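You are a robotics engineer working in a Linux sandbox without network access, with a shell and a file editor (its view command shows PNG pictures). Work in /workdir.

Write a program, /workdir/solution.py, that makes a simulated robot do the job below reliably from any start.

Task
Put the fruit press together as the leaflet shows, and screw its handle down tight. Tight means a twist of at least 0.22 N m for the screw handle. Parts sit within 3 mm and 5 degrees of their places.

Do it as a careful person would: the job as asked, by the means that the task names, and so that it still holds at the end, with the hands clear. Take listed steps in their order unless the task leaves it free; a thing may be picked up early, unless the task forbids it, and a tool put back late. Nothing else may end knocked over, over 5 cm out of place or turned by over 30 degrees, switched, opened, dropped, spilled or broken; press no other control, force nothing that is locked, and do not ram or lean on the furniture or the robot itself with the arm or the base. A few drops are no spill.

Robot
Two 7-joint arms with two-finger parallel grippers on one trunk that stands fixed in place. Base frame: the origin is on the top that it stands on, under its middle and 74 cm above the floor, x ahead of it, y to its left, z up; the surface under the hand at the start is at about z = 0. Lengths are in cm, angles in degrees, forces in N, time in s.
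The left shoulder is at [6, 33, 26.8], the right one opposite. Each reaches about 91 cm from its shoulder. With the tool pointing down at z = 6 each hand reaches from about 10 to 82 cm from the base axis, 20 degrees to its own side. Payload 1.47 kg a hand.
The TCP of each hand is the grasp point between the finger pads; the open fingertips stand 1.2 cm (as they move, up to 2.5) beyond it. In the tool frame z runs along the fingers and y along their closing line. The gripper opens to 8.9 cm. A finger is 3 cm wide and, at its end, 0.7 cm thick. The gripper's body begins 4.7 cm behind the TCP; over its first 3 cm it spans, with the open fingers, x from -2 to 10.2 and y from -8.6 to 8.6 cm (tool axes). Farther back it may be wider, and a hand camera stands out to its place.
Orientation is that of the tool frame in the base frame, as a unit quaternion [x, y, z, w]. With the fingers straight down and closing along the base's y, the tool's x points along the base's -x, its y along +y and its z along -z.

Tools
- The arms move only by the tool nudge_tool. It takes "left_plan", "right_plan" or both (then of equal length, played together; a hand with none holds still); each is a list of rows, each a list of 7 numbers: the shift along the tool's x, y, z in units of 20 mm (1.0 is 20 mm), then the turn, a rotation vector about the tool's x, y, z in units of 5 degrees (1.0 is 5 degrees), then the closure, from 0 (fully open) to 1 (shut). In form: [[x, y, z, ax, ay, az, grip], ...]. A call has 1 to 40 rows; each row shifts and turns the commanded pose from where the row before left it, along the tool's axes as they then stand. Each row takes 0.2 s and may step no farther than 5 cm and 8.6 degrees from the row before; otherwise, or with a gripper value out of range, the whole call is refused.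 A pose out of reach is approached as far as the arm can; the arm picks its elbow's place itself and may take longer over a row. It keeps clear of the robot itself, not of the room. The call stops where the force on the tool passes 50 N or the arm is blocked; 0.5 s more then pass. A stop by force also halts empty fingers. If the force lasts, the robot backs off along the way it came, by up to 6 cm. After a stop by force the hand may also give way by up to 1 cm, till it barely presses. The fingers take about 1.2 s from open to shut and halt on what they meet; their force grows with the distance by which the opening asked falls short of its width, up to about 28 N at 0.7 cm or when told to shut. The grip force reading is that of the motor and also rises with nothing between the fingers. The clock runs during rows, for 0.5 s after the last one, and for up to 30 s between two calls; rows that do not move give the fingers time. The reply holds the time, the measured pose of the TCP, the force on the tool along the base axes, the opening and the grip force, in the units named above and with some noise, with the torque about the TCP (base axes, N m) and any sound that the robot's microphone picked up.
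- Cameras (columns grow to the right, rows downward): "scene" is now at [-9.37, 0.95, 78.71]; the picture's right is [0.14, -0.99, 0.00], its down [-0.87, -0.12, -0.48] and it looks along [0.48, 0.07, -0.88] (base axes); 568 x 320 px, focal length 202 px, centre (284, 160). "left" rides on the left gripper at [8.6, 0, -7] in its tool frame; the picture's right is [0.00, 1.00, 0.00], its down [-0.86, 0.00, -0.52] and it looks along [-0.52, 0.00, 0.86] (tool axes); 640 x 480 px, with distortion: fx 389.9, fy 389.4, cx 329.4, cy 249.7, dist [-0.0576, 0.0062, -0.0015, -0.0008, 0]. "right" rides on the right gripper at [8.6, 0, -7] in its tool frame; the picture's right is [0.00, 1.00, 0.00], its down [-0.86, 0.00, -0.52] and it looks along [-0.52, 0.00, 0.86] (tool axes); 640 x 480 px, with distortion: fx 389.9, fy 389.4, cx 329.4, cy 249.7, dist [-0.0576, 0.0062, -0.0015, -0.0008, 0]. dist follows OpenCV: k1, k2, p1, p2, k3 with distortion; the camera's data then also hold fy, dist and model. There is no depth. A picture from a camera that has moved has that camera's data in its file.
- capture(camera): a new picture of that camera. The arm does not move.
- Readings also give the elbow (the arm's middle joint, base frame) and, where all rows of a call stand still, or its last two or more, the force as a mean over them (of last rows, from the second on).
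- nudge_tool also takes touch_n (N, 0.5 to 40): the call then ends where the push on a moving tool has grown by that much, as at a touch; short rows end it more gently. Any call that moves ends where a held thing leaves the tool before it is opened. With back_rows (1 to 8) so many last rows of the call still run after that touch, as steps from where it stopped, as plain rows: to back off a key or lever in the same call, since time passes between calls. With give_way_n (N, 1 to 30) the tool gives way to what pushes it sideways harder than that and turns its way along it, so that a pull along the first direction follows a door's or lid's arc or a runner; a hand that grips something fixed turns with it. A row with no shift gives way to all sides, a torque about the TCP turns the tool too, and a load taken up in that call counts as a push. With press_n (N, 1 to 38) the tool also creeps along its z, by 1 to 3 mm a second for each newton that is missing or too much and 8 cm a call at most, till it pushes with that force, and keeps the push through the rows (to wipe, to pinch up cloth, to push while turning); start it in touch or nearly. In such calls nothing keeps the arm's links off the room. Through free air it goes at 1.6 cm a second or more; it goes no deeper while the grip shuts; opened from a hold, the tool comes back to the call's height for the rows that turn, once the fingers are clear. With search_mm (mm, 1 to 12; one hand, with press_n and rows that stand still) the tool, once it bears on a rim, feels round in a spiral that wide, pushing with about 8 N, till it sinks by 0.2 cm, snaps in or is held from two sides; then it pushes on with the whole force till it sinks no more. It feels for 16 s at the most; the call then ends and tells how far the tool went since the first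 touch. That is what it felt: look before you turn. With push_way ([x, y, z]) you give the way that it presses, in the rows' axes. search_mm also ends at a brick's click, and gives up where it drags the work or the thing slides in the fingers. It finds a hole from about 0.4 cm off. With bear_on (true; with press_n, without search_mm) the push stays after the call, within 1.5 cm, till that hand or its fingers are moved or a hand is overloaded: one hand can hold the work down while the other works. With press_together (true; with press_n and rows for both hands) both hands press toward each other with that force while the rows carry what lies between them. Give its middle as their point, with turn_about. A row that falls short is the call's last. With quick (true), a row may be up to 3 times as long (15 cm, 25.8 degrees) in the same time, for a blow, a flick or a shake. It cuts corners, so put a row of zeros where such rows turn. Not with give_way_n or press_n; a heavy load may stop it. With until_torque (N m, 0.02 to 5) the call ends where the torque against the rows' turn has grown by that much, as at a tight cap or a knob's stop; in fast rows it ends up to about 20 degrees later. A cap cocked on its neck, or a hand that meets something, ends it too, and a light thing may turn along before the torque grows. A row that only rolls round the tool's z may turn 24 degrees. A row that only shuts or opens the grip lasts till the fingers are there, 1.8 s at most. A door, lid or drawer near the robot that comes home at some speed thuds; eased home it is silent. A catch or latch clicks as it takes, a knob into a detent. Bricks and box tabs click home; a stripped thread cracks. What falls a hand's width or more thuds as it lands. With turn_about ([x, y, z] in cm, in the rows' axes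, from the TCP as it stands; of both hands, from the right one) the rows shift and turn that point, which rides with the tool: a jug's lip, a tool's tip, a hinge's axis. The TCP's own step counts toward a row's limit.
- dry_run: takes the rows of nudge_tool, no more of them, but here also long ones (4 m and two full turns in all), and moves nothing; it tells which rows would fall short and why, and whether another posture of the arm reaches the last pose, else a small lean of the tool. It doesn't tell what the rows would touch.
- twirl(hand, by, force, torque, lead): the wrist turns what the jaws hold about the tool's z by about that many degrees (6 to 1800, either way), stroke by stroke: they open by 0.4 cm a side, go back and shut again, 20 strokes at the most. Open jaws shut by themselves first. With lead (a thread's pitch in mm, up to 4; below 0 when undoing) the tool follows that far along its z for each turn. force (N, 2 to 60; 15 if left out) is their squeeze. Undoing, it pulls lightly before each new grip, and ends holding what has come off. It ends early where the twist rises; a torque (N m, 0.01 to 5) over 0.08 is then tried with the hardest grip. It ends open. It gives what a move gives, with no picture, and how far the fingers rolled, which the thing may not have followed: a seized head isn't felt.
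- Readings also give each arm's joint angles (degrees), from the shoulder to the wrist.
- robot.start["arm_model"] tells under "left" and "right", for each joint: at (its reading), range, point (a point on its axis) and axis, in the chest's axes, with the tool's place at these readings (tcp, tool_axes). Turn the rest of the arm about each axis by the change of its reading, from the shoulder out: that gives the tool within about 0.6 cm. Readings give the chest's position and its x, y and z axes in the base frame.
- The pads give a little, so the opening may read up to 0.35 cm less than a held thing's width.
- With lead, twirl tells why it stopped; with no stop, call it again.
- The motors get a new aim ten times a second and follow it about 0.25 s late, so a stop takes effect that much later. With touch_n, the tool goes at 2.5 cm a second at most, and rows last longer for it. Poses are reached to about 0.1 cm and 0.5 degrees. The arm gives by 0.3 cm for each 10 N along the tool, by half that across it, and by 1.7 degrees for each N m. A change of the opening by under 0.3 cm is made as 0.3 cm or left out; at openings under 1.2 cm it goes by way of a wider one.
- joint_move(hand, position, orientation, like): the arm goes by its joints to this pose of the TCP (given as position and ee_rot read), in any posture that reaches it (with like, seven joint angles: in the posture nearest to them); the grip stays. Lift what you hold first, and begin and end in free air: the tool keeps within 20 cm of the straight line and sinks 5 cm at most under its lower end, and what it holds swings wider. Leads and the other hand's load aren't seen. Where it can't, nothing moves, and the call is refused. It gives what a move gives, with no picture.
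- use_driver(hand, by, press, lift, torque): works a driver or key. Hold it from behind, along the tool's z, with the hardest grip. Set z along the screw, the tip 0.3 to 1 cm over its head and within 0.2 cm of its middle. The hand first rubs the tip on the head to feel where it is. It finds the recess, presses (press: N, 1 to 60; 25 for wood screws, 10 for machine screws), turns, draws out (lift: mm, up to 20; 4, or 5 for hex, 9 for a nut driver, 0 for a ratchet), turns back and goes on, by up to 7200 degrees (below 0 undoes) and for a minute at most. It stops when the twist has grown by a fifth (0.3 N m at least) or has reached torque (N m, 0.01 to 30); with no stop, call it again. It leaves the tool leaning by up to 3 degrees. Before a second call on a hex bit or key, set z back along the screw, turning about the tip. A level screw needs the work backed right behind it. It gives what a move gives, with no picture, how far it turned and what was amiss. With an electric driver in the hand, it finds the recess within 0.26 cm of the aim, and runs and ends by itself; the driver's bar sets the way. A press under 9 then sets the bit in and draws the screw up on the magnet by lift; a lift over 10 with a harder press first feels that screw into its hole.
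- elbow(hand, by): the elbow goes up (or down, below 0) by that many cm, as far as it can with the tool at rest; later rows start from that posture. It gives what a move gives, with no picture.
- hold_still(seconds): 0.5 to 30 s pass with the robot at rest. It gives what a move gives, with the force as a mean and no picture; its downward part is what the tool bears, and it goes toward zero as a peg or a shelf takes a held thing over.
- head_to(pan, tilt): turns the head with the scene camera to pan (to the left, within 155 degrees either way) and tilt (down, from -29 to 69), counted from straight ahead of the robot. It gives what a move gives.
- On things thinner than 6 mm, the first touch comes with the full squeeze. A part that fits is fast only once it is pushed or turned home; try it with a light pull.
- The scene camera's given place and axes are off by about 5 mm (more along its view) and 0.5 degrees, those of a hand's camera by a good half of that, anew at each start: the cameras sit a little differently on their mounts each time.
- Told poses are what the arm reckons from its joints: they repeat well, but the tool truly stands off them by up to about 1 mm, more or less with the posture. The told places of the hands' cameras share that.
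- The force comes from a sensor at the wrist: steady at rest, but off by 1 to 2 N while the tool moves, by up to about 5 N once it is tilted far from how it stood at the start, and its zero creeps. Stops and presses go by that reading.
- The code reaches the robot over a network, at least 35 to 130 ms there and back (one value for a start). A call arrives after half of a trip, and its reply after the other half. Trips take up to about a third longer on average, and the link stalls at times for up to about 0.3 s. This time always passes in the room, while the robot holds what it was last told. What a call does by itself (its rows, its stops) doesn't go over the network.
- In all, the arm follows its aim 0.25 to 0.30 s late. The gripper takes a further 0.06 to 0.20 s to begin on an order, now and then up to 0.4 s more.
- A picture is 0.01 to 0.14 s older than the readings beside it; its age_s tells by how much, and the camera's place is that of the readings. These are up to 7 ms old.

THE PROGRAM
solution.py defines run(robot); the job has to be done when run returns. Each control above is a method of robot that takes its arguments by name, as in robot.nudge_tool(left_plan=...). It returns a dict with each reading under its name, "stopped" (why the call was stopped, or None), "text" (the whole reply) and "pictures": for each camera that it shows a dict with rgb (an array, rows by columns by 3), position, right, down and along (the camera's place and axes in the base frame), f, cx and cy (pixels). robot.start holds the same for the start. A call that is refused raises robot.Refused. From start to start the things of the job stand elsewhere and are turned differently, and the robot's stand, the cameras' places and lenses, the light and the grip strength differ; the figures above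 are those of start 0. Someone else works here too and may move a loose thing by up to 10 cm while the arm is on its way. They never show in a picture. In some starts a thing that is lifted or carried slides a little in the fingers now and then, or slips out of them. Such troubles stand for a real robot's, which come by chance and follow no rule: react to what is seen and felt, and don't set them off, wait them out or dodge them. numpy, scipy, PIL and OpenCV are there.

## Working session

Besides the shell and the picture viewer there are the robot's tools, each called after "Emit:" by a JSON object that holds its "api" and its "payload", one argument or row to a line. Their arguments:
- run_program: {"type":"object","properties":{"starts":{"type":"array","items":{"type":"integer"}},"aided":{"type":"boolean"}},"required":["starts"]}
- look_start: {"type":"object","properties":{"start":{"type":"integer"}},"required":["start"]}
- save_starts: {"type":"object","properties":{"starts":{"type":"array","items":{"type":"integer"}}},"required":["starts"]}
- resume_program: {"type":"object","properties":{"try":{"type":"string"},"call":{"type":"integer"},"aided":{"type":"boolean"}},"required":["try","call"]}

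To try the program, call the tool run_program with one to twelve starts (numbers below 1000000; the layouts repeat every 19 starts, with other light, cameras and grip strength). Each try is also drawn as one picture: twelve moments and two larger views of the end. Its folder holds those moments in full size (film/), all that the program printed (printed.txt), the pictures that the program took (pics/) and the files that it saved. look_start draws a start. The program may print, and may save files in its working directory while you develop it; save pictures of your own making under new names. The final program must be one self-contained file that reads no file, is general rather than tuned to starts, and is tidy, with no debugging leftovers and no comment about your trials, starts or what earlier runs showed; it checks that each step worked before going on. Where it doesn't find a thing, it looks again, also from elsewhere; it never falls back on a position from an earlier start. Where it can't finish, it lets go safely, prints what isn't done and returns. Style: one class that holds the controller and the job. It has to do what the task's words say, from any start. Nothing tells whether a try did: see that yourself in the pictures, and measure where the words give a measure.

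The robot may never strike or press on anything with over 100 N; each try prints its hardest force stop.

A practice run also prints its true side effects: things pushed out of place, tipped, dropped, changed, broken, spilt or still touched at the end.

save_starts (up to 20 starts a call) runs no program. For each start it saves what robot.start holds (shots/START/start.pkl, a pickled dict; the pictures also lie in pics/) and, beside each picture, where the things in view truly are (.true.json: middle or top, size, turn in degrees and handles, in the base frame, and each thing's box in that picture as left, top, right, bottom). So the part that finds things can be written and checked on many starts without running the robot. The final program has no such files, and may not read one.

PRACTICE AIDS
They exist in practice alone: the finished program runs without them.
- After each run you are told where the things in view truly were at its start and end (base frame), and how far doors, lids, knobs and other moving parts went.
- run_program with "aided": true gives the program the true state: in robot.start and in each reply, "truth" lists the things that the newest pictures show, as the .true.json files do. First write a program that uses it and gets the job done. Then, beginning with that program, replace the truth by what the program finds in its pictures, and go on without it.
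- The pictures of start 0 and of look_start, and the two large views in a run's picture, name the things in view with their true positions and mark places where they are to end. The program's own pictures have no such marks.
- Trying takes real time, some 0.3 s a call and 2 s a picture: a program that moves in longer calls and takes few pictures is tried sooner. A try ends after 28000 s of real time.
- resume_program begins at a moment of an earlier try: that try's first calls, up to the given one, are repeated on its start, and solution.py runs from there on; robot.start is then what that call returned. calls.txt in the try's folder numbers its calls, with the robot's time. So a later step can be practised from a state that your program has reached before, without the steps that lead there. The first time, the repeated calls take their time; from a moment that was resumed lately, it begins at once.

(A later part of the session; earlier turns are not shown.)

```bash
cd /workdir; sed -n 1,62p src/c_vis.py; sed -n 1,400p src/d_job.py
```

```text
# ---------------------------------------------------------------- pictures

def camera_pose(picture):
    pose = frame(picture["position"])
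    axes = np.array([picture["right"], picture["down"], picture["along"]]).T
    pose[:3, :3] = Rotation.from_matrix(axes).as_matrix()
    return pose


def distance_to(marked):
    return cv2.distanceTransform(np.uint8(~marked), cv2.DIST_L2, 3)


def colour_distances(rgb):
    """How far each pixel is from each of a few colours, taken widely enough for any light."""
    hue, saturation, value = cv2.split(cv2.cvtColor(rgb / 255, cv2.COLOR_RGB2HSV))
    return {"red": distance_to((abs(wrapped(hue + 12)) < 28) & (saturation > 0.15)),
            "wood": distance_to((hue > 12) & (hue < 65) & (saturation > 0.1) & (value > 0.08)),
            "brass": distance_to((hue > 33) & (hue < 70) & (saturation > 0.3)),
            "steel": distance_to((saturation < 0.36) & (value > 0.2)),
            "black": distance_to((saturation < 0.4) & (value < 0.42))}


def edge_distances(rgb, boldness=1):
    """For eight directions, how far each pixel is from an edge that runs that way. Slopes that a
    wide blur keeps are shading, not edges."""
    def slopes(blur):
        image = cv2.GaussianBlur(np.sqrt(rgb + 20), (0, 0), blur)
        return np.array([cv2.Sobel(image, cv2.CV_32F, *order, scale=300) for order in ((1, 0), (0, 1))])

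    fine, wide = slopes(1.3), slopes(4)
    fine *= np.clip(1 - 0.9 * (fine * wide).sum(0) / ((fine * fine).sum(0) + 1), 0, 1)
    strength = np.hypot(*fine)
    gx, gy = np.take_along_axis(fine, strength.argmax(2)[None, ..., None], 3)[..., 0]
    least = boldness * max(50, 3.0 * np.percentile(strength.max(2), 35))
    edge = cv2.Canny(np.int16(gx), np.int16(gy), least, 1.5 * least, L2gradient=True) > 0
    way = np.degrees(np.arctan2(gx, -gy))
    return np.array([distance_to(edge & (abs(wrapped(way - 22.5 * k, 180)) <= 22.5)) for k in range(8)])


def new_view(picture, correction=np.eye(4)):
    """A picture, made ready for fitting; correction is where its camera truly sits."""
    rgb = picture["rgb"].astype(np.float32)
    free = np.zeros(rgb.shape[:2], np.uint8)
    free[4:-4, 4:-4] = 1
    return SimpleNamespace(
        pose=camera_pose(picture) @ correction, centre=np.array([picture["cx"], picture["cy"]]),
        focal=np.array([picture["f"], picture.get("fy", picture["f"])]),
        lens=picture.get("dist", [0] * 5), free=free, image=cv2.GaussianBlur(rgb, (0, 0), 0.7),
        colours=colour_distances(cv2.blur(rgb, (3, 3))), distances=edge_distances(rgb))


def emboldened(view):
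    """The view with its bold edges alone, without the grain of the table."""
    return SimpleNamespace(**{**vars(view), "distances": edge_distances(view.image, 1.7)})


def project(view, points, correction=np.eye(4)):
    local = carried(inverse(view.pose @ correction), points)
    depth = np.maximum(local[..., 2], 0.1)
    x, y = local[..., 0] / depth, local[..., 1] / depth

# ---------------------------------------------------------------- the job

class FruitPressJob:
    """Controls the two arms, one at a time, and builds the press. A step that fails raises
    RuntimeError."""

    def __init__(self, robot):
        self.robot = robot
        self.reading = robot.start
        self.arms = []
        for name, side in (("left", 1), ("right", -1)):
            self.arm = SimpleNamespace(name=name, side=side, shoulder=np.array([6, 33 * side]), closure=0.0)
            self.arm.aim, self.arm.trust = self.tool(), 10
            self.arm.mount = inverse(self.tool()) @ camera_pose(robot.start["pictures"][name])
            self.arm.correction = np.eye(4)   # where its camera truly sits
            self.arm.base = None              # the pose of the press's base, as this arm reckons it
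            self.arms.append(self.arm)
        self.rails = []     # the solids of the rack
        self.loose = []     # parts seen lying about: shape, pose, and whether several views gave it
        self.fitted = []    # parts in the press: shape and pose on the base
        self.failed = []    # the tool's poses at grasps that missed the present part
        self.barred = []    # poses on the way to which an arm was held up
        self.balked = None  # the arm that couldn't reach its place
        self.held = None    # the part in the fingers: shape, pose in the tool frame, grasp

    # ------------------------------------------------------------ moving

    def sensed(self, what):
        return self.reading[f"{self.arm.name}_{what}"]

    def tool(self):
        turn = Rotation.from_quat(self.sensed("ee_rot")).as_rotvec(degrees=True)
        return frame(self.sensed("position"), turn)

    def bearing(self, place):
        x, y = place[:2] - self.arm.shoulder
        return np.degrees(np.arctan2(y, x))

    def winding(self, pose):
        """How far the wrist is wound at a pose: its range runs from about 0 to 360."""
        return self.arm.side * (heading(pose) - self.bearing(pose[:3, 3])) % 360

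    def rows(self, goals, step, turn=8.0):
        """Rows along straight lines through the goals; turns keep within the wrist's range."""
        start, side, rows = self.arm.aim, self.arm.side, []
        wrist = self.sensed("joint angles")[6] + 180
        wound = wrist + wrapped(self.winding(start) - wrist)
        for goal in goals:
            swing = wrapped(heading(goal) - heading(start))
            wound += side * (swing - wrapped(self.bearing(goal[:3, 3]) - self.bearing(start[:3, 3])))
            unwind = 360 * (int(wound < -15) - int(wound > 355))
            swing, wound = swing + side * unwind, wound + unwind
            shift = goal[:3, 3] - start[:3, 3]
            upright = frame(turn=turn_of(start))
            lean = turn_of(inverse(upright) @ yawed(-swing) @ goal)
            count = 1 + int(max(np.linalg.norm(shift) / step, (abs(swing) + np.linalg.norm(lean)) / turn))
            poses = [frame(start[:3, 3] + shift * t) @ yawed(swing * t) @ upright @ frame(turn=lean * t)
                     for t in np.linspace(0, 1, count + 1)]
            rows += [change_to(a, b) / (2, 2, 2, 5, 5, 5) for a, b in zip(poses, poses[1:])]
            start = goal
        return rows

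    def plan(self, rows):
        return {f"{self.arm.name}_plan": [[*map(float, row), self.arm.closure] for row in rows]}

    def play(self, rows, **options):
        """Runs the rows; tells whether they ran to their end."""
        for first in range(0, len(rows), 40):
            self.reading = self.robot.nudge_tool(**self.plan(rows[first:first + 40]), **options)
            if self.reading["stopped"]:
                break
        return not self.reading["stopped"]

    def take_up_aim(self):
        self.arm.aim, self.arm.trust = self.tool(), 1

    def move(self, *goals, step=4.0, **options):
        """Moves through the goals; tells whether it got to the last. The arm stops a little off
        its aim each time, so the aim is reckoned from the rows and only drawn toward the readings."""
        whole = self.play(self.rows(goals, step), **options)
        error = change_to(goals[-1], self.tool())
        miss = np.linalg.norm(error[:3])
        arrived = whole and miss < 1.2 and np.linalg.norm(error[3:]) < 3
        if arrived:
            self.arm.trust = trust = min(self.arm.trust + 1, 10)
            self.arm.aim = goals[-1] @ frame(error[:3] / (trust if miss < 0.25 else 1), error[3:] / trust)
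        else:
            self.take_up_aim()
        self.check_hold()
        return arrived

    def press(self, force, **options):
        self.play(np.zeros((3, 6)), press_n=force, **options)
        self.take_up_aim()
        self.check_hold()

    def set_jaws(self, opening):
        self.arm.closure = closure_for(opening)
        self.play(np.zeros((1, 6)))

    def check_hold(self):
        if self.held and self.sensed("grip_width") < max(self.held.grasp.width - 0.5, 0.15):
            name, self.held = self.held.shape.name, None
            raise RuntimeError(f"the {name} slipped out of the fingers")

    def aloft(self, pose):
        """The pose, raised till the hand and its load would pass over the press."""
        points = gripper_points(3)
        if self.held:
            points = np.vstack([points, carried(self.held.pose, self.held.shape.edges[:, :3])])
        return raised(max(0, ALOFT - carried(pose, points)[:, 2].min())) @ pose

    def route(self, goal):
        start = self.arm.aim
        if np.hypot(*(goal - start)[:2, 3]) < 1.5 and angle_between(start, goal) < 12:
            return [goal]
        return [self.aloft(start), self.aloft(goal), goal]

    def crowding(self, pose, opening=4):
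        """By how much the hand comes closer to either shoulder than is comfortable."""
        points = carried(pose, gripper_points(opening))[:, :2]
        return max(0, *((10 if arm is self.arm else 17.5) - np.hypot(*(points - arm.shoulder).T).min()
                        for arm in self.arms))

    def strain(self, pose, wound):
        """How ill a pose suits the arm, whose wrist should be wound about this far."""
        outward = carried(yawed(self.bearing(pose[:3, 3])), (1, 0, 0)) @ pose[:3, 2]
        return (abs(self.winding(pose) - wound) / 60 + 3 * self.crowding(pose) + max(0, slant(pose) - 30) / 5
                + 15 * max(0, outward - 0.42) + NEVER * (self.winding(pose) > 335))

    def reachable(self, goal, *further):
        """Whether the arm gets through these poses, with room to spare."""
        if (max(map(self.crowding, (goal, *further))) > 4
                or any(apart(goal, pose) < 3 and angle_between(goal, pose) < 25 for pose in self.barred)):
            return False
        goals = self.route(goal) + list(further)
        closer = frame(carried(yawed(self.bearing(goals[-1][:3, 3])), (-1.2, 0, 0))) @ goals[-1]
        rows = self.rows(goals + [closer], 12, 40)
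        return "every row is in reach" in self.robot.dry_run(**self.plan(rows))["text"]

    def reach(self, goal, opening):
        """Takes the empty hand to a pose; tells whether it got there. It opens no wider till it
        is above the pose, and comes down by touch."""
        self.raise_elbow()
        self.arm.closure = max(self.arm.closure, closure_for(opening))
        arrived = self.move(*self.route(self.aloft(goal)))
        if arrived and self.arm.closure > closure_for(opening):
            self.set_jaws(opening)
        if arrived and apart(self.arm.aim, goal) > 0.5:
            arrived = self.move(goal, touch_n=10)
        if not arrived:
            self.barred.append(goal)
        return arrived

    def expect(self, arrived):
        if not arrived:
            raise RuntimeError(f"the {self.arm.name} arm was held up on its way")

    def raise_elbow(self):
        """Brings the elbow back up, if it has swung far out to a side."""
        if self.sensed("elbow")[2] < 42:
            self.reading = self.robot.elbow(hand=self.arm.name, by=50 - self.sensed("elbow")[2])
            self.take_up_aim()

    def park(self):
        """Takes the hand far out to its own side."""
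        place = np.array([30, 62 * self.arm.side, 30])
        for wound in (60, 120, 180, 270):
            self.raise_elbow()
            goal = frame(place) @ yawed(self.bearing(place) + self.arm.side * wound) @ DOWN
            if self.reachable(goal) and self.move(*self.route(goal)):
                return
        raise RuntimeError(f"the {self.arm.name} arm can't get out of the way")

    def use(self, arm):
        if arm is not self.arm:
            self.park()
            self.arm = arm

    def arms_for(self, place):
        """Both arms; first the one on whose side of the press this place is."""
        return self.arms[::1 if place[1] > self.arm.base[1, 3] else -1]

    # ------------------------------------------------------------ seeing

    def look(self):
        time.sleep(0.25)
        picture = self.robot.capture(camera=self.arm.name)["pictures"][self.arm.name]
        view = new_view(picture, self.arm.correction)
        view.tool = camera_pose(picture) @ inverse(self.arm.mount)
        mask_fingers(view, view.tool, self.sensed("grip_width"))
        return view

    def look_at(self, target, wound=45, lean=24, spot=(0, -3, 39)):
        """A view with the target at this spot of the camera's frame; None if out of reach."""
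        opening = 4 if self.held else WIDE_OPEN
        for more_wound, less_lean in itertools.product((0, 45, -35, 90, 135), (0, 25)):
            yaw = self.bearing(target) + self.arm.side * (wound + more_wound)
            turned = yawed(yaw) @ pitched(lean - less_lean) @ DOWN
            goal = self.aloft(frame(target - carried(turned @ self.arm.mount, spot)) @ turned)
            room = clearance(carried(goal, gripper_points(WIDE_OPEN)), self.fixtures())
            if room > 1 and self.crowding(goal, opening) < 2 and self.reachable(goal):
                if self.held:
                    self.expect(self.move(*self.route(goal)))
                if self.held or self.reach(goal, opening):
                    return self.look()
                self.park()
        return None

    def press_parts(self):
        return [SimpleNamespace(shape=BASE, pose=self.arm.base)] + [
            SimpleNamespace(shape=part.shape, pose=self.arm.base @ part.pose) for part in self.fitted]

    def press_shape(self):
        """The press so far, as one shape. From above, the hoop hides most of the base."""
        marks = [BASE] + [placed(HOOP, part.pose) for part in self.fitted if part.shape is HOOP]
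        return new_shape("base", marks[-1].colour, marks[-1].skin, [mark.edges for mark in marks],
                         BASE.solids + solids_of(self.fitted), period=45)

    def solids(self, but=None):
        return solids_of(self.press_parts() + [part for part in self.loose if part is not but])

    def fixtures(self):
        """Solids that only the hand must mind: the base's tray, the rack, and the leaflet, which
        stands behind the hoop's board."""
        if self.arm.base is None:
            return []
        return [solid @ frame(-self.arm.base[:3, 3]) for solid in (TRAY, LEAFLET)] + self.rails

    def load(self, view):
        """The solids of the held part, as they stood for a view."""
        pose = self.held and view.tool @ self.held.pose
        return solids_of([SimpleNamespace(shape=self.held.shape, pose=pose)] if self.held else [])

    def red_patch(self):
        """Where the largest red thing stands in the head camera's picture, if there is one."""
        view = new_view(self.robot.capture(camera="scene")["pictures"]["scene"])
        places = grid(np.arange(10, 56), np.arange(-40, 41), [4])
        red = view.colours["red"][pixels(view, places)].reshape(46, 81) == 0
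        density = cv2.blur(np.float32(red), (13, 13), borderType=cv2.BORDER_CONSTANT)
        return [places[density.argmax()]] if density.max() > 0.3 else []

    def find_base(self):
        for target in [*self.red_patch(), *grid((30, 45), (5, -20, 30), [4])]:
            view = self.look_at(target)
            for pose in spot_all(view, BASE, target, 18, 1) if view else []:
                return pose
        raise RuntimeError("the base of the press wasn't found")

    def calibrate(self, guess):
        """Finds where the hand's camera truly sits, and the base, from several views of the base;
        tells whether they agreed."""
        stations = [(50, 20, (10, 0, 30)), (50, 20, (-10, 0, 30)), (130, -10, (0, 0, 28)),
                    (210, 20, (0, -6, 30)), (130, 25, (0, -3, 26)), (20, 0, (0, -3, 28)),
                    (170, 10, (8, 0, 30)), (90, 10, (-8, 0, 30))]
        guess = levelled(guess)
        views, poses = [], []
        for station in stations:
            view = self.look_at(carried(guess, (0, 0, 4.5)), *station)
            if view is None:
                continue
            score, pose = home_in([view], BASE, guess, grid(span(1.8, 0.2), span(1.8, 0.2), span(0.8, 0.8)),
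                                  [yawed(angle) for angle in (-3, 0, 3)], [1, 1, 1, 1, 1, 5])
            if score > SEEN:
                views.append(view)
                poses.append(pose)
            for chosen in itertools.combinations(range(len(views)), 4):
                base, correction, misfit = fit_camera([views[i] for i in chosen],
                                                      [poses[i] for i in chosen])
                if misfit < 0.6:
                    self.arm.base, self.arm.correction = base, correction
                    return True
        return False

    def note_base(self, pose):
        """Takes note if the press has been moved."""
        change = change_to(self.arm.base, levelled(pose))
        if np.hypot(*change[:2]) > 0.35 or abs(change[5]) > 1.5:
            change = levelled(pose) @ inverse(self.arm.base)
            for arm in self.arms:
                arm.base = change @ arm.base

    def follow_base(self):
        """Finds the press again, in case it has been moved."""
        turn = yawed(heading(self.arm.base))
        press = placed(self.press_shape(), turn)
        for wound in (45, 135, 90):
            view = self.look_at(self.arm.base[:3, 3], wound, spot=(0, -9, 39))
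            for pose in spot_all(view, press, self.arm.base[:3, 3], 12, 1, self.load(view)) if view else []:
                return self.note_base(pose @ turn)

    def known(self, shape):
        return [part for part in self.loose if part.shape is shape]

    def missing(self, shape):
        """How many parts of this shape are neither fitted nor known to lie somewhere."""
        return COUNTS[shape.name] - sum(part.shape is shape for part in self.fitted + self.loose)

    def forget(self, part):
        self.loose = [other for other in self.loose if other is not part]

    def note_parts(self, view, shape, around):
        """Adds the parts of this shape that the view shows to those that are known."""
        for pose in spot_all(view, shape, around, 24, COUNTS[shape.name], solids_of(self.press_parts())):
            in_the_open = clearance(np.r_[(pose - self.arm.base)[:2, 3], 2], (TRAY, LEAFLET)) > -0.8
            if in_the_open and all(apart(pose, part.pose) > 3 for part in self.known(shape)):
                self.loose.append(SimpleNamespace(shape=shape, pose=pose, exact=False))

    def search(self, shapes, near=(), views=1, wound=45):
        """Looks over this arm's side of the table till a part of each shape is known, in so many
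        views at least."""
        offsets = np.array([(-5, 27), (8, 27), (0, 42), (-12, 15), (12, 10), (-10, 45), (14, 42), (0, 0)])
        for target in [*near, *(self.arm.base[:3, 3] + (x, y * self.arm.side, 3) for x, y in offsets)]:
            view = self.look_at(target, wound)
            if view is None:
                continue
            views -= 1
            for shape in shapes:
                if shape is STAVE or len(self.known(shape)) < COUNTS[shape.name]:
                    self.note_parts(view, shape, target)
            if views <= 0 and all(self.known(shape) for shape in shapes):
                return

    def search_fallen(self, shape, near):
        """Looks from several sides for a missing part that may lie any way up near a place. One
        that is upright or in the way is to be taken first, any other when the rest are gone."""
        target = np.r_[near[:2], 3]
        self.use(self.arms_for(target)[0] if abs(target[1] - self.arm.base[1, 3]) > 12 else self.arm)
        views = [self.look_at(target, wound, lean, (0, -3, 35))
                 for wound, lean in ((45, 24), (10, 6), (130, 6), (250, 6))]
        views = [view for view in views if view]
        alike = [part for part in self.press_parts() if part.shape is shape]
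        alike += [part for part in self.loose if part.shape.colour == shape.colour]
        for view, part in itertools.product(views, alike):
            mask(view, carried(part.pose, part.shape.edges[:, :3]))
        places = grid(span(20, 1), span(20, 1), np.arange(-2.5, 15)) + target
        offsets = places - self.arm.base[:3, 3]
        borne = (offsets[:, 2] < 7) | (np.hypot(*offsets[:, :2].T) < 10)
        places = places[borne & (outside(offsets, LEAFLET) > -1)]
        for pose in spot_fallen(views, shape, places, self.solids()) if len(views) > 1 else []:
            part = SimpleNamespace(shape=shape, pose=pose, exact=True)
            if self.missing(shape) > 0 and all(np.linalg.norm(middle_of(part) - middle_of(other)) > 2
                                               for other in self.known(shape)):
                first = tilt(pose) < 15 or np.hypot(*(middle_of(part) - self.arm.base[:3, 3])[:2]) < 13
                self.loose.insert(0 if first else len(self.loose), part)

    def find(self, shape, near):
        """The loose parts of this shape. If none is known, they are sought near a place and then
        all over the table, first upright and then any way up."""
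        for wound, arm in itertools.product((45, 135), self.arms_for(near)):
            if not self.known(shape):
                self.use(arm)
                self.search([shape], [near], wound=wound)
        places = grid((-14, 4, 22), span(44, 22), [0]) + self.arm.base[:3, 3]
        for place in sorted(places, key=lambda place: np.linalg.norm(place - near)):
            if not self.known(shape):
                self.search_fallen(shape, place)
        if not self.known(shape):
            raise RuntimeError(f"the {shape.name} wasn't found")
        return self.known(shape)

    # ------------------------------------------------------------ taking a part

    def room_cost(self, pose, opening, solids, strict=False, backs=(0,)):
        """What a pose of the hand loses for coming close to these solids, there or so far back."""
        points = np.vstack([gripper_points(opening), WRIST])
        room = min(1.5, *(clearance(carried(pose @ raised(-back), points), solids) for back in backs))
        return (NEVER if strict else 40) * (room < 0.2) + 20 * max(0, 0.4 - room) - 2 * room

    def first_in_reach(self, options, back):
        """Of options (cost, pose, ...), the cheapest that can be reached from so far back."""
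        for cost, pose, *rest in sorted(options, key=lambda option: option[0])[:170]:
            if cost < NEVER / 2 and self.reachable(back(pose), pose):
                return pose, *rest
        return None

    def plan_grasp(self, part):
        """The best grasp in reach, if any: clear of other things, upright, unlike those that failed."""
        shape = part.shape
        ground = carried(part.pose, shape.edges[:, :3])[:, 2].min()
        solids = self.solids(part) + self.fixtures()
        backs = np.linspace(0, shape.depth + HOVER, 4 if part.exact else 2)
        options = []
        for grasp in [*proper_grasps(shape), *(makeshift_grasps(shape) if part.exact else [])]:
            pose = part.pose @ grasp.tool
            lowest = carried(pose, gripper_points(grasp.width))[:, 2].min()
            if slant(pose) > MOST_SLANT or lowest < ground - 0.3:
                continue
            grasp.opening = grasp.width + (1.2 if part.exact else 2)
            cost = grasp.penalty + (0 if grasp.proper else makeshift_cost(shape, grasp))
            if cost < NEVER / 2:
                cost += self.strain(pose, 70) + self.room_cost(pose, grasp.opening, solids, part.exact, backs)
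            cost += 30 * max(0, ground + 0.2 - lowest) + 3 * max(0, MAT + 0.2 - lowest)
            cost += sum(angle_between(pose, other) < 40 for other in self.failed) * 4
            options.append((cost, pose, grasp))
        best = self.first_in_reach(options, lambda pose: pose @ raised(-backs[-1]))

    def drag(self, part):
```

```bash
cd /workdir; sed -n 400,768p src/d_job.py
```

```text
    def drag(self, part):
        """Draws a part out of a tight spot, with the shut fingers pressed on it."""
        things = self.solids(part)
        solids = things + self.fixtures()
        points, middle = carried(part.pose, part.shape.edges[:, :3]), middle_of(part)
        top = raised(min(points[:, 2].max() - middle[2], 1.5) + fingertip(0)) @ frame(middle)
        options = []
        for angle, yaw in itertools.product(range(0, 360, 20), range(0, 360, 90)):
            way, pose = carried(yawed(angle), (6, 0, 0)), top @ yawed(angle + yaw) @ DOWN
            cost = self.strain(pose, 90) - 4 * min(clearance(points + way, solids), 3)
            for share in (0, 0.33, 0.67, 1):
                cost += self.room_cost(frame(share * way) @ pose, 0, solids) / 3
                overlap = max(0, -clearance(points + share * way, things))
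                cost += 10 * overlap + NEVER * (overlap > 0.45)
            options.append((cost, pose, way))
        best = self.first_in_reach(options, lambda pose: raised(5) @ pose)
        if best:
            pose, way = best
            self.expect(self.reach(raised(5) @ pose, 0))
            self.move(raised(-2) @ pose, step=0.3, touch_n=3)
            self.move(frame(way) @ self.arm.aim, step=0.4, press_n=4)
            self.take_up_aim()
            self.follow_base()

    def choose(self, shape, near):
        """A loose part and a grasp for it, by the arm that is then in use."""
        for part in self.find(shape, near):
            for arm in sorted(self.arms_for(part.pose[:3, 3]), key=lambda arm: arm is self.balked):
                present, self.arm = self.arm, arm
                grasp = self.plan_grasp(part)
                self.arm = present
                if grasp:
                    self.use(arm)
                    return part, grasp
        self.forget(part)
        if shape.pinches:
            self.use(self.arms_for(middle_of(part))[0])
            self.drag(part)
        raise RuntimeError(f"the fingers can't get at the {shape.name}")

    def approach(self, shape):
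        """Brings an open hand over a part that a fresh picture shows there; gives part and grasp."""
        near = self.tool()[:3, 3] * (1, 1, 0)
        for _ in range(12):
            part, grasp = self.choose(shape, near)
            near = part.pose[:3, 3]
            hover = part.pose @ grasp.tool @ raised(-shape.depth - HOVER)
            self.expect(self.reach(hover, grasp.opening))
            view, screens = self.look(), self.solids(part)
            if part.exact:
                score, pose = home_in([view], shape, part.pose, grid(*[span(0.2, 0.2)] * 3), [np.eye(4)],
                                      [0.03, 0.03, 0.03, 0.3, 0.3, 0.3], screens + self.rails)
            else:
                score, pose = refine(view, shape, frame(near) @ yawed(heading(part.pose)), screens)
            change, part.pose = inverse(part.pose) @ pose, pose
            if score < SEEN - 0.2 * part.exact:
                self.forget(part)
                if part.exact or shape is STAVE:
                    raise RuntimeError(f"the {shape.name} doesn't lie as it did")
            elif np.linalg.norm(change[:3, 3]) < 1.2 and tilt(change) < 6:
                return part, grasp
        raise RuntimeError(f"the {shape.name} doesn't show clearly")

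    def pick(self, shape):
        part, grasp = self.approach(shape)
        pose = part.pose @ grasp.tool
        self.forget(part)
        if not part.exact:
            self.move(pose @ raised(-shape.depth - 0.8))
        self.move(pose, step=0.4, touch_n=8)
        if apart(self.tool(), pose) < 0.3:
            self.set_jaws(0)
        if abs(self.sensed("grip_width") - grasp.width) > 0.4 or self.sensed("grip_width") < 0.15:
            self.failed.append(pose)
            raise RuntimeError(f"the fingers missed the {shape.name}")
        self.held = SimpleNamespace(shape=shape, pose=grasp.hold, grasp=grasp)
        self.move(raised(2.5) @ pose, step=1.0)

    # ------------------------------------------------------------ fitting a part

    def see_load(self):
        """Measures how the part sits in the fingers, where it may slide and swing between the
        pads. Gives the base's pose, if the same picture shows it."""
        view = self.look()
        pads, hold = view.tool @ raised(1.5), raised(-1.5) @ self.held.pose
        sag = 12 if self.held.shape is HOOP else 0
        slides = grid(span(0.8, 0.2), [0], np.arange(-0.4, 1.3, 0.2))
        score, pose = home_in(
            [view], placed(self.held.shape, hold), pads, slides,
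            [frame(turn=turn) for turn in grid(span(sag, 4), span(24, 3), [0])],
            [0.2, 0.08, 0.2, 0.5 + sag / 3, 3, 0.7], solids_of(self.press_parts()), doubt=0.02)
        if score > SEEN - 0.1:
            self.held.pose = inverse(view.tool) @ pose @ hold
        screens = solids_of(self.press_parts()[1:]) + self.load(view)
        score, base = home_in([view], BASE, self.arm.base, grid(span(0.6, 0.2), span(0.6, 0.2), [0]),
                              [np.eye(4)], [0.1, 0.1, 0.02, 0.03, 0.03, 0.3], screens, doubt=0.01)
        if score < SEEN:
            return None
        self.note_base(base)
        return base

    def plan_seat(self, seats, entry):
        """The seat in reach that suits the wrist best, turned as the part will lie, and how far
        above it the hand must stop; entry is the height above it at which the part goes in."""
        shape = self.held.shape
        points = gripper_points(shape.width + 0.8)
        solids = solids_of(self.press_parts())
        options = []
        for seat, angle in itertools.product(seats, range(0, 360, shape.period or 15)):
            pose = self.arm.base @ seat @ yawed(angle) @ inverse(self.held.pose)
            gap = entry
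            while gap > 0 and clearance(carried(raised(max(gap - 0.2, 0)) @ pose, points), solids) > 0.25:
                gap = max(gap - 0.2, 0)
            cost = self.strain(pose, 90) + 3 * gap
            if cost < NEVER / 2:
                options.append((cost, seat @ yawed(angle), pose, gap))
        for _, seat, pose, gap in sorted(options, key=lambda option: option[0]):
            if self.reachable(raised(entry + 1.2) @ pose, raised(gap) @ pose):
                return seat, gap
        self.balked = self.arm
        raise RuntimeError(f"the place of the {shape.name} is out of reach")

    def line_up(self, seat, height):
        """Brings the held part to this height over its seat, by sight; gives the tool's pose
        at which it would be seated."""
        sought = False
        for _ in range(4):
            before = self.held.pose
            self.expect(self.move(*self.route(raised(height) @ self.arm.base @ seat @ inverse(before))))
            base = self.see_load()
            if base is None and not sought:
                self.follow_base()
                sought = True
            elif tilt(inverse(before) @ self.held.pose) < 4:
                break
        return (self.arm.base if base is None else base) @ seat @ inverse(self.held.pose)

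    def insert(self, seat, entry, gap):
        """Lowers the held part toward its seat, till it is at most gap above it."""
        def left():
            return (self.tool() @ self.held.pose)[2, 3] - seat[2, 3] - gap

        for _ in range(4):
            home = self.line_up(seat, entry + 1.2)
            self.move(raised(entry + 0.5) @ home, step=1.0)
            self.move(raised(gap or -0.2) @ home, step=0.3, touch_n=5)
            for feel in ({}, {}, {"search_mm": 3}):
                if left() > (3 if gap else 0.25):
                    self.press(9, **feel)
                if 0.25 < left() < entry - gap - 0.8:
                    self.move(raised(-left()) @ self.arm.aim, step=0.3, touch_n=8)
            if left() < 0.25:
                if self.held.shape is HOOP:
                    self.move(raised(left() + 0.1) @ home, step=0.3, touch_n=5)
                return
            self.move(raised(entry + 1.2 - gap - left()) @ self.arm.aim, step=1.0)
        raise RuntimeError(f"the {self.held.shape.name} won't go into its place")

    def let_go(self):
        """Opens the fingers a little and draws them up, or back if they slant."""
        self.held, aim = None, self.arm.aim
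        self.set_jaws(min(self.sensed("grip_width") + 0.95, WIDE_OPEN))
        self.move(raised(4) @ aim if slant(aim) < 35 else aim @ raised(-4), step=1.5)

    def bare_spots(self):
        """Places on the table, each with how far it is from the nearest thing that shows there."""
        for offset in ((-3, 17), (8, 17), (-5, 30)):
            target = self.arm.base[:3, 3] + np.multiply((*offset, 0), (1, self.arm.side, 0))
            view = self.look_at(target)
            if view:
                mask(view, carried(view.tool @ self.held.pose, self.held.shape.edges[:, :3]))
                bare = np.minimum(emboldened(view).distances.min(0), distance_to(view.free == 0))
                spots = grid(span(24, 2), span(24, 2), [0]) + target
                spots = spots[(spots[:, 0] > 12) & (abs(spots[:, 1]) < 58) & (spots[:, 0] < 56)]
                scale = view.focal[0] / np.linalg.norm(spots - view.pose[:3, 3], axis=1)
                return zip(spots, bare[pixels(view, spots)] / scale)
        raise RuntimeError("the table can't be looked over")

    def set_down(self):
        """Stands the held part on a bare spot, as upright as the hand can, and lets go."""
        shape = self.held.shape
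        needed = np.hypot(*shape.edges[:, :2].T).max() + 2.5
        spots = sorted(self.bare_spots(), key=lambda entry: self.crowding(frame(entry[0])) - entry[1])[:60]
        before = self.held.pose
        self.see_load()
        if tilt(inverse(before) @ self.held.pose) < 3:
            self.held.pose = before
        solids = self.solids() + self.fixtures()
        upright, _ = stance(shape, self.held.pose, self.held.grasp.width)
        options = []
        for (spot, bare), yaw in itertools.product(spots, range(0, 360, 30)):
            pose = frame(spot) @ yawed(yaw) @ upright
            cost = self.strain(pose, 90) + self.room_cost(pose, self.held.grasp.width + 1, solids)
            cost += 10 * max(0, needed - bare) - 0.3 * bare + 0.1 * apart(pose, self.arm.base)
            options.append((cost, pose))
        best = self.first_in_reach(options, lambda pose: raised(4) @ pose)
        if not best:
            raise RuntimeError(f"there is no room to set the {shape.name} down")
        self.expect(self.move(*self.route(self.aloft(best[0]))))
        self.move(raised(1.3) @ best[0], step=0.5, touch_n=6)
        self.move(raised(-0.3) @ best[0], step=0.1, touch_n=3)
        self.let_go()

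    def empty_hand(self):
        try:
            if self.held:
                return self.set_down()
        except RuntimeError as error:
            print(f"While setting it down, {error}.")
        if self.held:
            self.move(raised(-self.arm.aim[2, 3]) @ self.arm.aim, step=0.4, touch_n=4)
        self.let_go()

    def is_seated(self, shape, seat):
        """Whether the part shows in its place, from here or from elsewhere. If it shows only
        above its place or askew, it counts as loose again."""
        place = self.arm.base @ seat
        screens = solids_of(self.press_parts())
        shifts = grid(span(0.2, 0.2), span(0.2, 0.2), np.arange(0, 2.3, 0.2))
        sightings = []
        for wound in (None, 45, 135):
            view = self.look_at(place[:3, 3], wound, 0, (0, -3, 22)) if wound else self.look()
            if view is None:
                continue
            score, pose = home_in([view], shape, place, shifts, [np.eye(4)], [0.3, 0.3, 0.5, 3, 3, 3],
                                  screens, doubt=0.01)
            if score > SEEN - 0.1:
                aside, above = np.hypot(*(pose - place)[:2, 3]), (pose - place)[2, 3]
                centred = shape is not HOOP or aside < 0.2
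                if centred and abs(above) < (0.5 if shape is STAVE else 0.25) and tilt(pose) < 4.5:
                    return True
                sightings.append(SimpleNamespace(shape=shape, pose=pose, exact=False))
        self.loose = sightings[-1:] + self.loose
        return False

    def fit(self, shape, seats, mouth):
        """Takes a part and puts it on one of the seats, through a mouth at the given height."""
        entry = mouth - seats[0][2, 3]
        self.failed, self.barred, self.balked = [], [], None
        for _ in range(10):
            seat = None
            self.find(shape, self.tool()[:3, 3] * (1, 1, 0))
            try:
                self.pick(shape)
                if self.held.grasp.proper:
                    seat, gap = self.plan_seat(seats, entry)
                    self.insert(seat, entry, gap)
                    self.let_go()
                else:
                    self.set_down()
            except RuntimeError as error:
                print(f"Trying again, since {error}.")
                self.empty_hand()
            near = self.tool()[:3, 3]
            if seat is not None and self.is_seated(shape, seat):
                return self.fitted.append(SimpleNamespace(shape=shape, pose=seat))
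            if self.missing(shape) > 0:
                self.search_fallen(shape, near)
        raise RuntimeError(f"the {shape.name} couldn't be fitted")

    # ------------------------------------------------------------ the handle

    def roll(self, angle, **options):
        """Turns the tool about its own axis, clockwise from above; tells whether it ran free."""
        count = int(np.ceil(angle / 7))
        whole = self.play([[0, 0, 0, 0, 0, angle / count / 5]] * count, **options)
        self.take_up_aim()
        return whole

    def see_handle(self):
        """Brings the hand over the handle, with the wrist turned back, and measures the handle's
        height and turn; gives the grasp on its hub."""
        handle = self.fitted[-1]
        grasp = next(proper_grasps(HANDLE)).tool
        for height in (4, 7):
            guess = min((self.arm.base @ handle.pose @ yawed(flip) for flip in (0, 180)),
                        key=lambda pose: abs(self.stroke(pose @ grasp) - 150))
            self.expect(self.reach(raised(height) @ guess @ grasp, HANDLE.width + 1.6))
            score, pose = home_in([self.look()], HANDLE, guess, grid([0], [0], span(0.6, 0.2)),
                                  [yawed(angle) for angle in span(28, 4)], [0.05, 0.05, 0.5, 0.5, 0.5, 10],
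                                  solids_of(self.press_parts()[:-1]))
            if score > SEEN - 0.1:
                seen = inverse(self.arm.base) @ pose
                handle.pose = raised(seen[2, 3]) @ yawed(heading(seen))
                return self.arm.base @ handle.pose @ grasp
            self.follow_base()
        raise RuntimeError("the handle doesn't show on the spindle")

    def stroke(self, pose):
        """How far the wrist may turn clockwise from a pose, with the camera away from the shoulder."""
        return 90 + self.arm.side * (self.winding(pose) - 180)

    def screw_down(self):
        """Turns the handle by half turns till it bears, then by small steps till it is tight."""
        self.use(min(self.arms, key=lambda arm: np.linalg.norm(arm.base[:2, 3] - arm.shoulder)))
        handle = self.fitted[-1]
        for _ in range(30):
            grasp = self.see_handle()
            self.move(grasp, step=1.0)
            idle = self.sensed("moment")[2]
            self.set_jaws(0)
            free = self.roll(self.stroke(grasp), press_n=3, until_torque=0.2)
            twist = 0
            for _ in range(0 if free else 15):
                self.roll(2)
                twist = self.sensed("moment")[2] - idle
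                if twist > TIGHT:
                    break
            handle.pose = handle.pose @ yawed(heading(self.tool()) - heading(grasp))
            self.let_go()
            if twist > TIGHT:
                self.see_handle()
                if handle.pose[2, 3] > 15.1:
                    raise RuntimeError("the handle is stuck above the washer")
                return
        raise RuntimeError("the handle doesn't get tight")

    # ------------------------------------------------------------ the whole job

    def prepare(self):
        """Finds the base, and with each hand the parts on its side."""
        left, right = self.arms
        self.use(left)
        for arm, shapes in ((right, [HOOP, SPACER, WASHER, HANDLE]), (left, [DISC, PLATE, STAVE])):
            self.use(arm)
            if not any(self.calibrate(self.find_base()) for _ in range(3)):
                raise RuntimeError(f"the {arm.name} camera's views of the base don't agree")
            self.search(shapes, views=2)
        right.base = right.base @ yawed(45 * round((heading(left.base) - heading(right.base)) / 45))
        if apart(left.base, right.base) > 0.5:
            right.base = left.base
        headings = np.array([heading(stave.pose) for stave in self.known(STAVE)])
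        for stave in self.known(STAVE):
            common = yawed(np.median(wrapped(headings - heading(stave.pose), 180)))
            self.rails += [rail @ inverse(stave.pose @ common) for rail in RAILS]

    def build(self):
        self.prepare()
        self.fit(DISC, [raised(FLOOR)], SPINDLE_TOP)
        for _ in POCKETS:
            self.fit(STAVE, [pocket for pocket in POCKETS
                             if all(apart(pocket, part.pose) > 1 for part in self.fitted)], 4.8)
        self.fit(HOOP, [raised(11.2)], 12.8)
        self.fit(PLATE, [raised(5.0)], SPINDLE_TOP)
        self.fit(SPACER, [raised(9.0)], SPINDLE_TOP)
        self.fit(SPACER, [raised(11.6)], SPINDLE_TOP)
        self.fit(WASHER, [raised(14.2)], SPINDLE_TOP)
        self.fit(HANDLE, [raised(15.8) @ yawed(angle) for angle in (0, 45, 90, 135)], SPINDLE_TOP)
        self.screw_down()

    def run(self):
        failures = RuntimeError, self.robot.Refused
        try:
            self.build()
            print("The press is put together and its handle is tight.")
        except failures as error:
            missing = Counter(COUNTS) - Counter(part.shape.name for part in self.fitted)
            steps = [f"fit {count} x {name}" for name, count in missing.items()] + ["screw the handle tight"]
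            print(f"Stopped, since {error}. Not done: {', '.join(steps)}.")
        try:
            if self.held:
                self.empty_hand()
            self.park()
        except failures as error:
            print(f"The hand isn't clear, since {error}.")


def run(robot):
    FruitPressJob(robot).run()
```

```bash
cd /workdir; cat dev/t_cast.py | head -60; ls shots/233 shots/233/pics; ls runs | tail -15; python3 - <<'E'
import cv2,glob,numpy as np
fs=['shots/233/pics/000_left.png','shots/233/pics/000_right.png','runs/024_start142/pics/069_left.png','shots/212/pics/000_left.png']
import os
ims=[cv2.imread(f) if os.path.exists(f) else np.zeros((480,640,3),np.uint8) for f in fs]
cv2.imwrite('/tmp/m.png',np.vstack([np.hstack(ims[:2]),np.hstack(ims[2:])]))
E
```

```text
exec(open('dev/lib.py').read())
R=[]
for d in glob.glob('shots/*'):
    st=pickle.load(open(d+'/start.pkl','rb'))
    for h in ('left','right'):
        im=st['pictures'][h]['rgb'].astype(float); c=np.median(np.vstack([im[400:450,75:125].reshape(-1,3),im[400:450,535:585].reshape(-1,3)]),0)
        g=im.mean(2); R.append((d[6:],h,c,np.log(c[0]/c[2]),np.log(c[1]**2/c[0]/c[2]),np.median(g),(im.max(2)>250).mean(),np.median(abs(cv2.Laplacian(g,-1)))))
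print(len(R))
for name,k in (('R/B',3),('green',4),('bright',5),('clipped',6),('grain',7)):
    R.sort(key=lambda r:r[k]); print(name,' '.join(f'{r[0]}{r[1][0]}:{r[k]:.2f}' for r in R[:5]+[R[len(R)//2]]+R[-6:]))
pick=lambda k,i: sorted(R,key=lambda r:r[k])[i]
ims=[]
for r in [pick(3,0),pick(3,1),pick(3,-1),pick(3,-2),pick(3,-3),pick(4,0),pick(4,-1),pick(5,0),pick(5,-1),pick(7,-1)]:
    im=cv2.resize(cv2.imread(f'shots/{r[0]}/pics/000_{r[1]}.png'),(300,225),interpolation=cv2.INTER_AREA); cv2.putText(im,r[0]+r[1],(4,16),0,.5,(0,255,255),1); ims.append(im)
sheet(ims,5)
shots/233:
pics
start.pkl

shots/233/pics:
000_left.json
000_left.png
000_left.true.json
000_right.json
000_right.png
000_right.true.json
000_scene.json
000_scene.png
000_scene.true.json
023_start120
023_start122
023_start124
023_start126
023_start128
024_start133
024_start136
024_start140
024_start142
024_start144
024_start146
024_start148
024_start149
024_start150
024_start157
```

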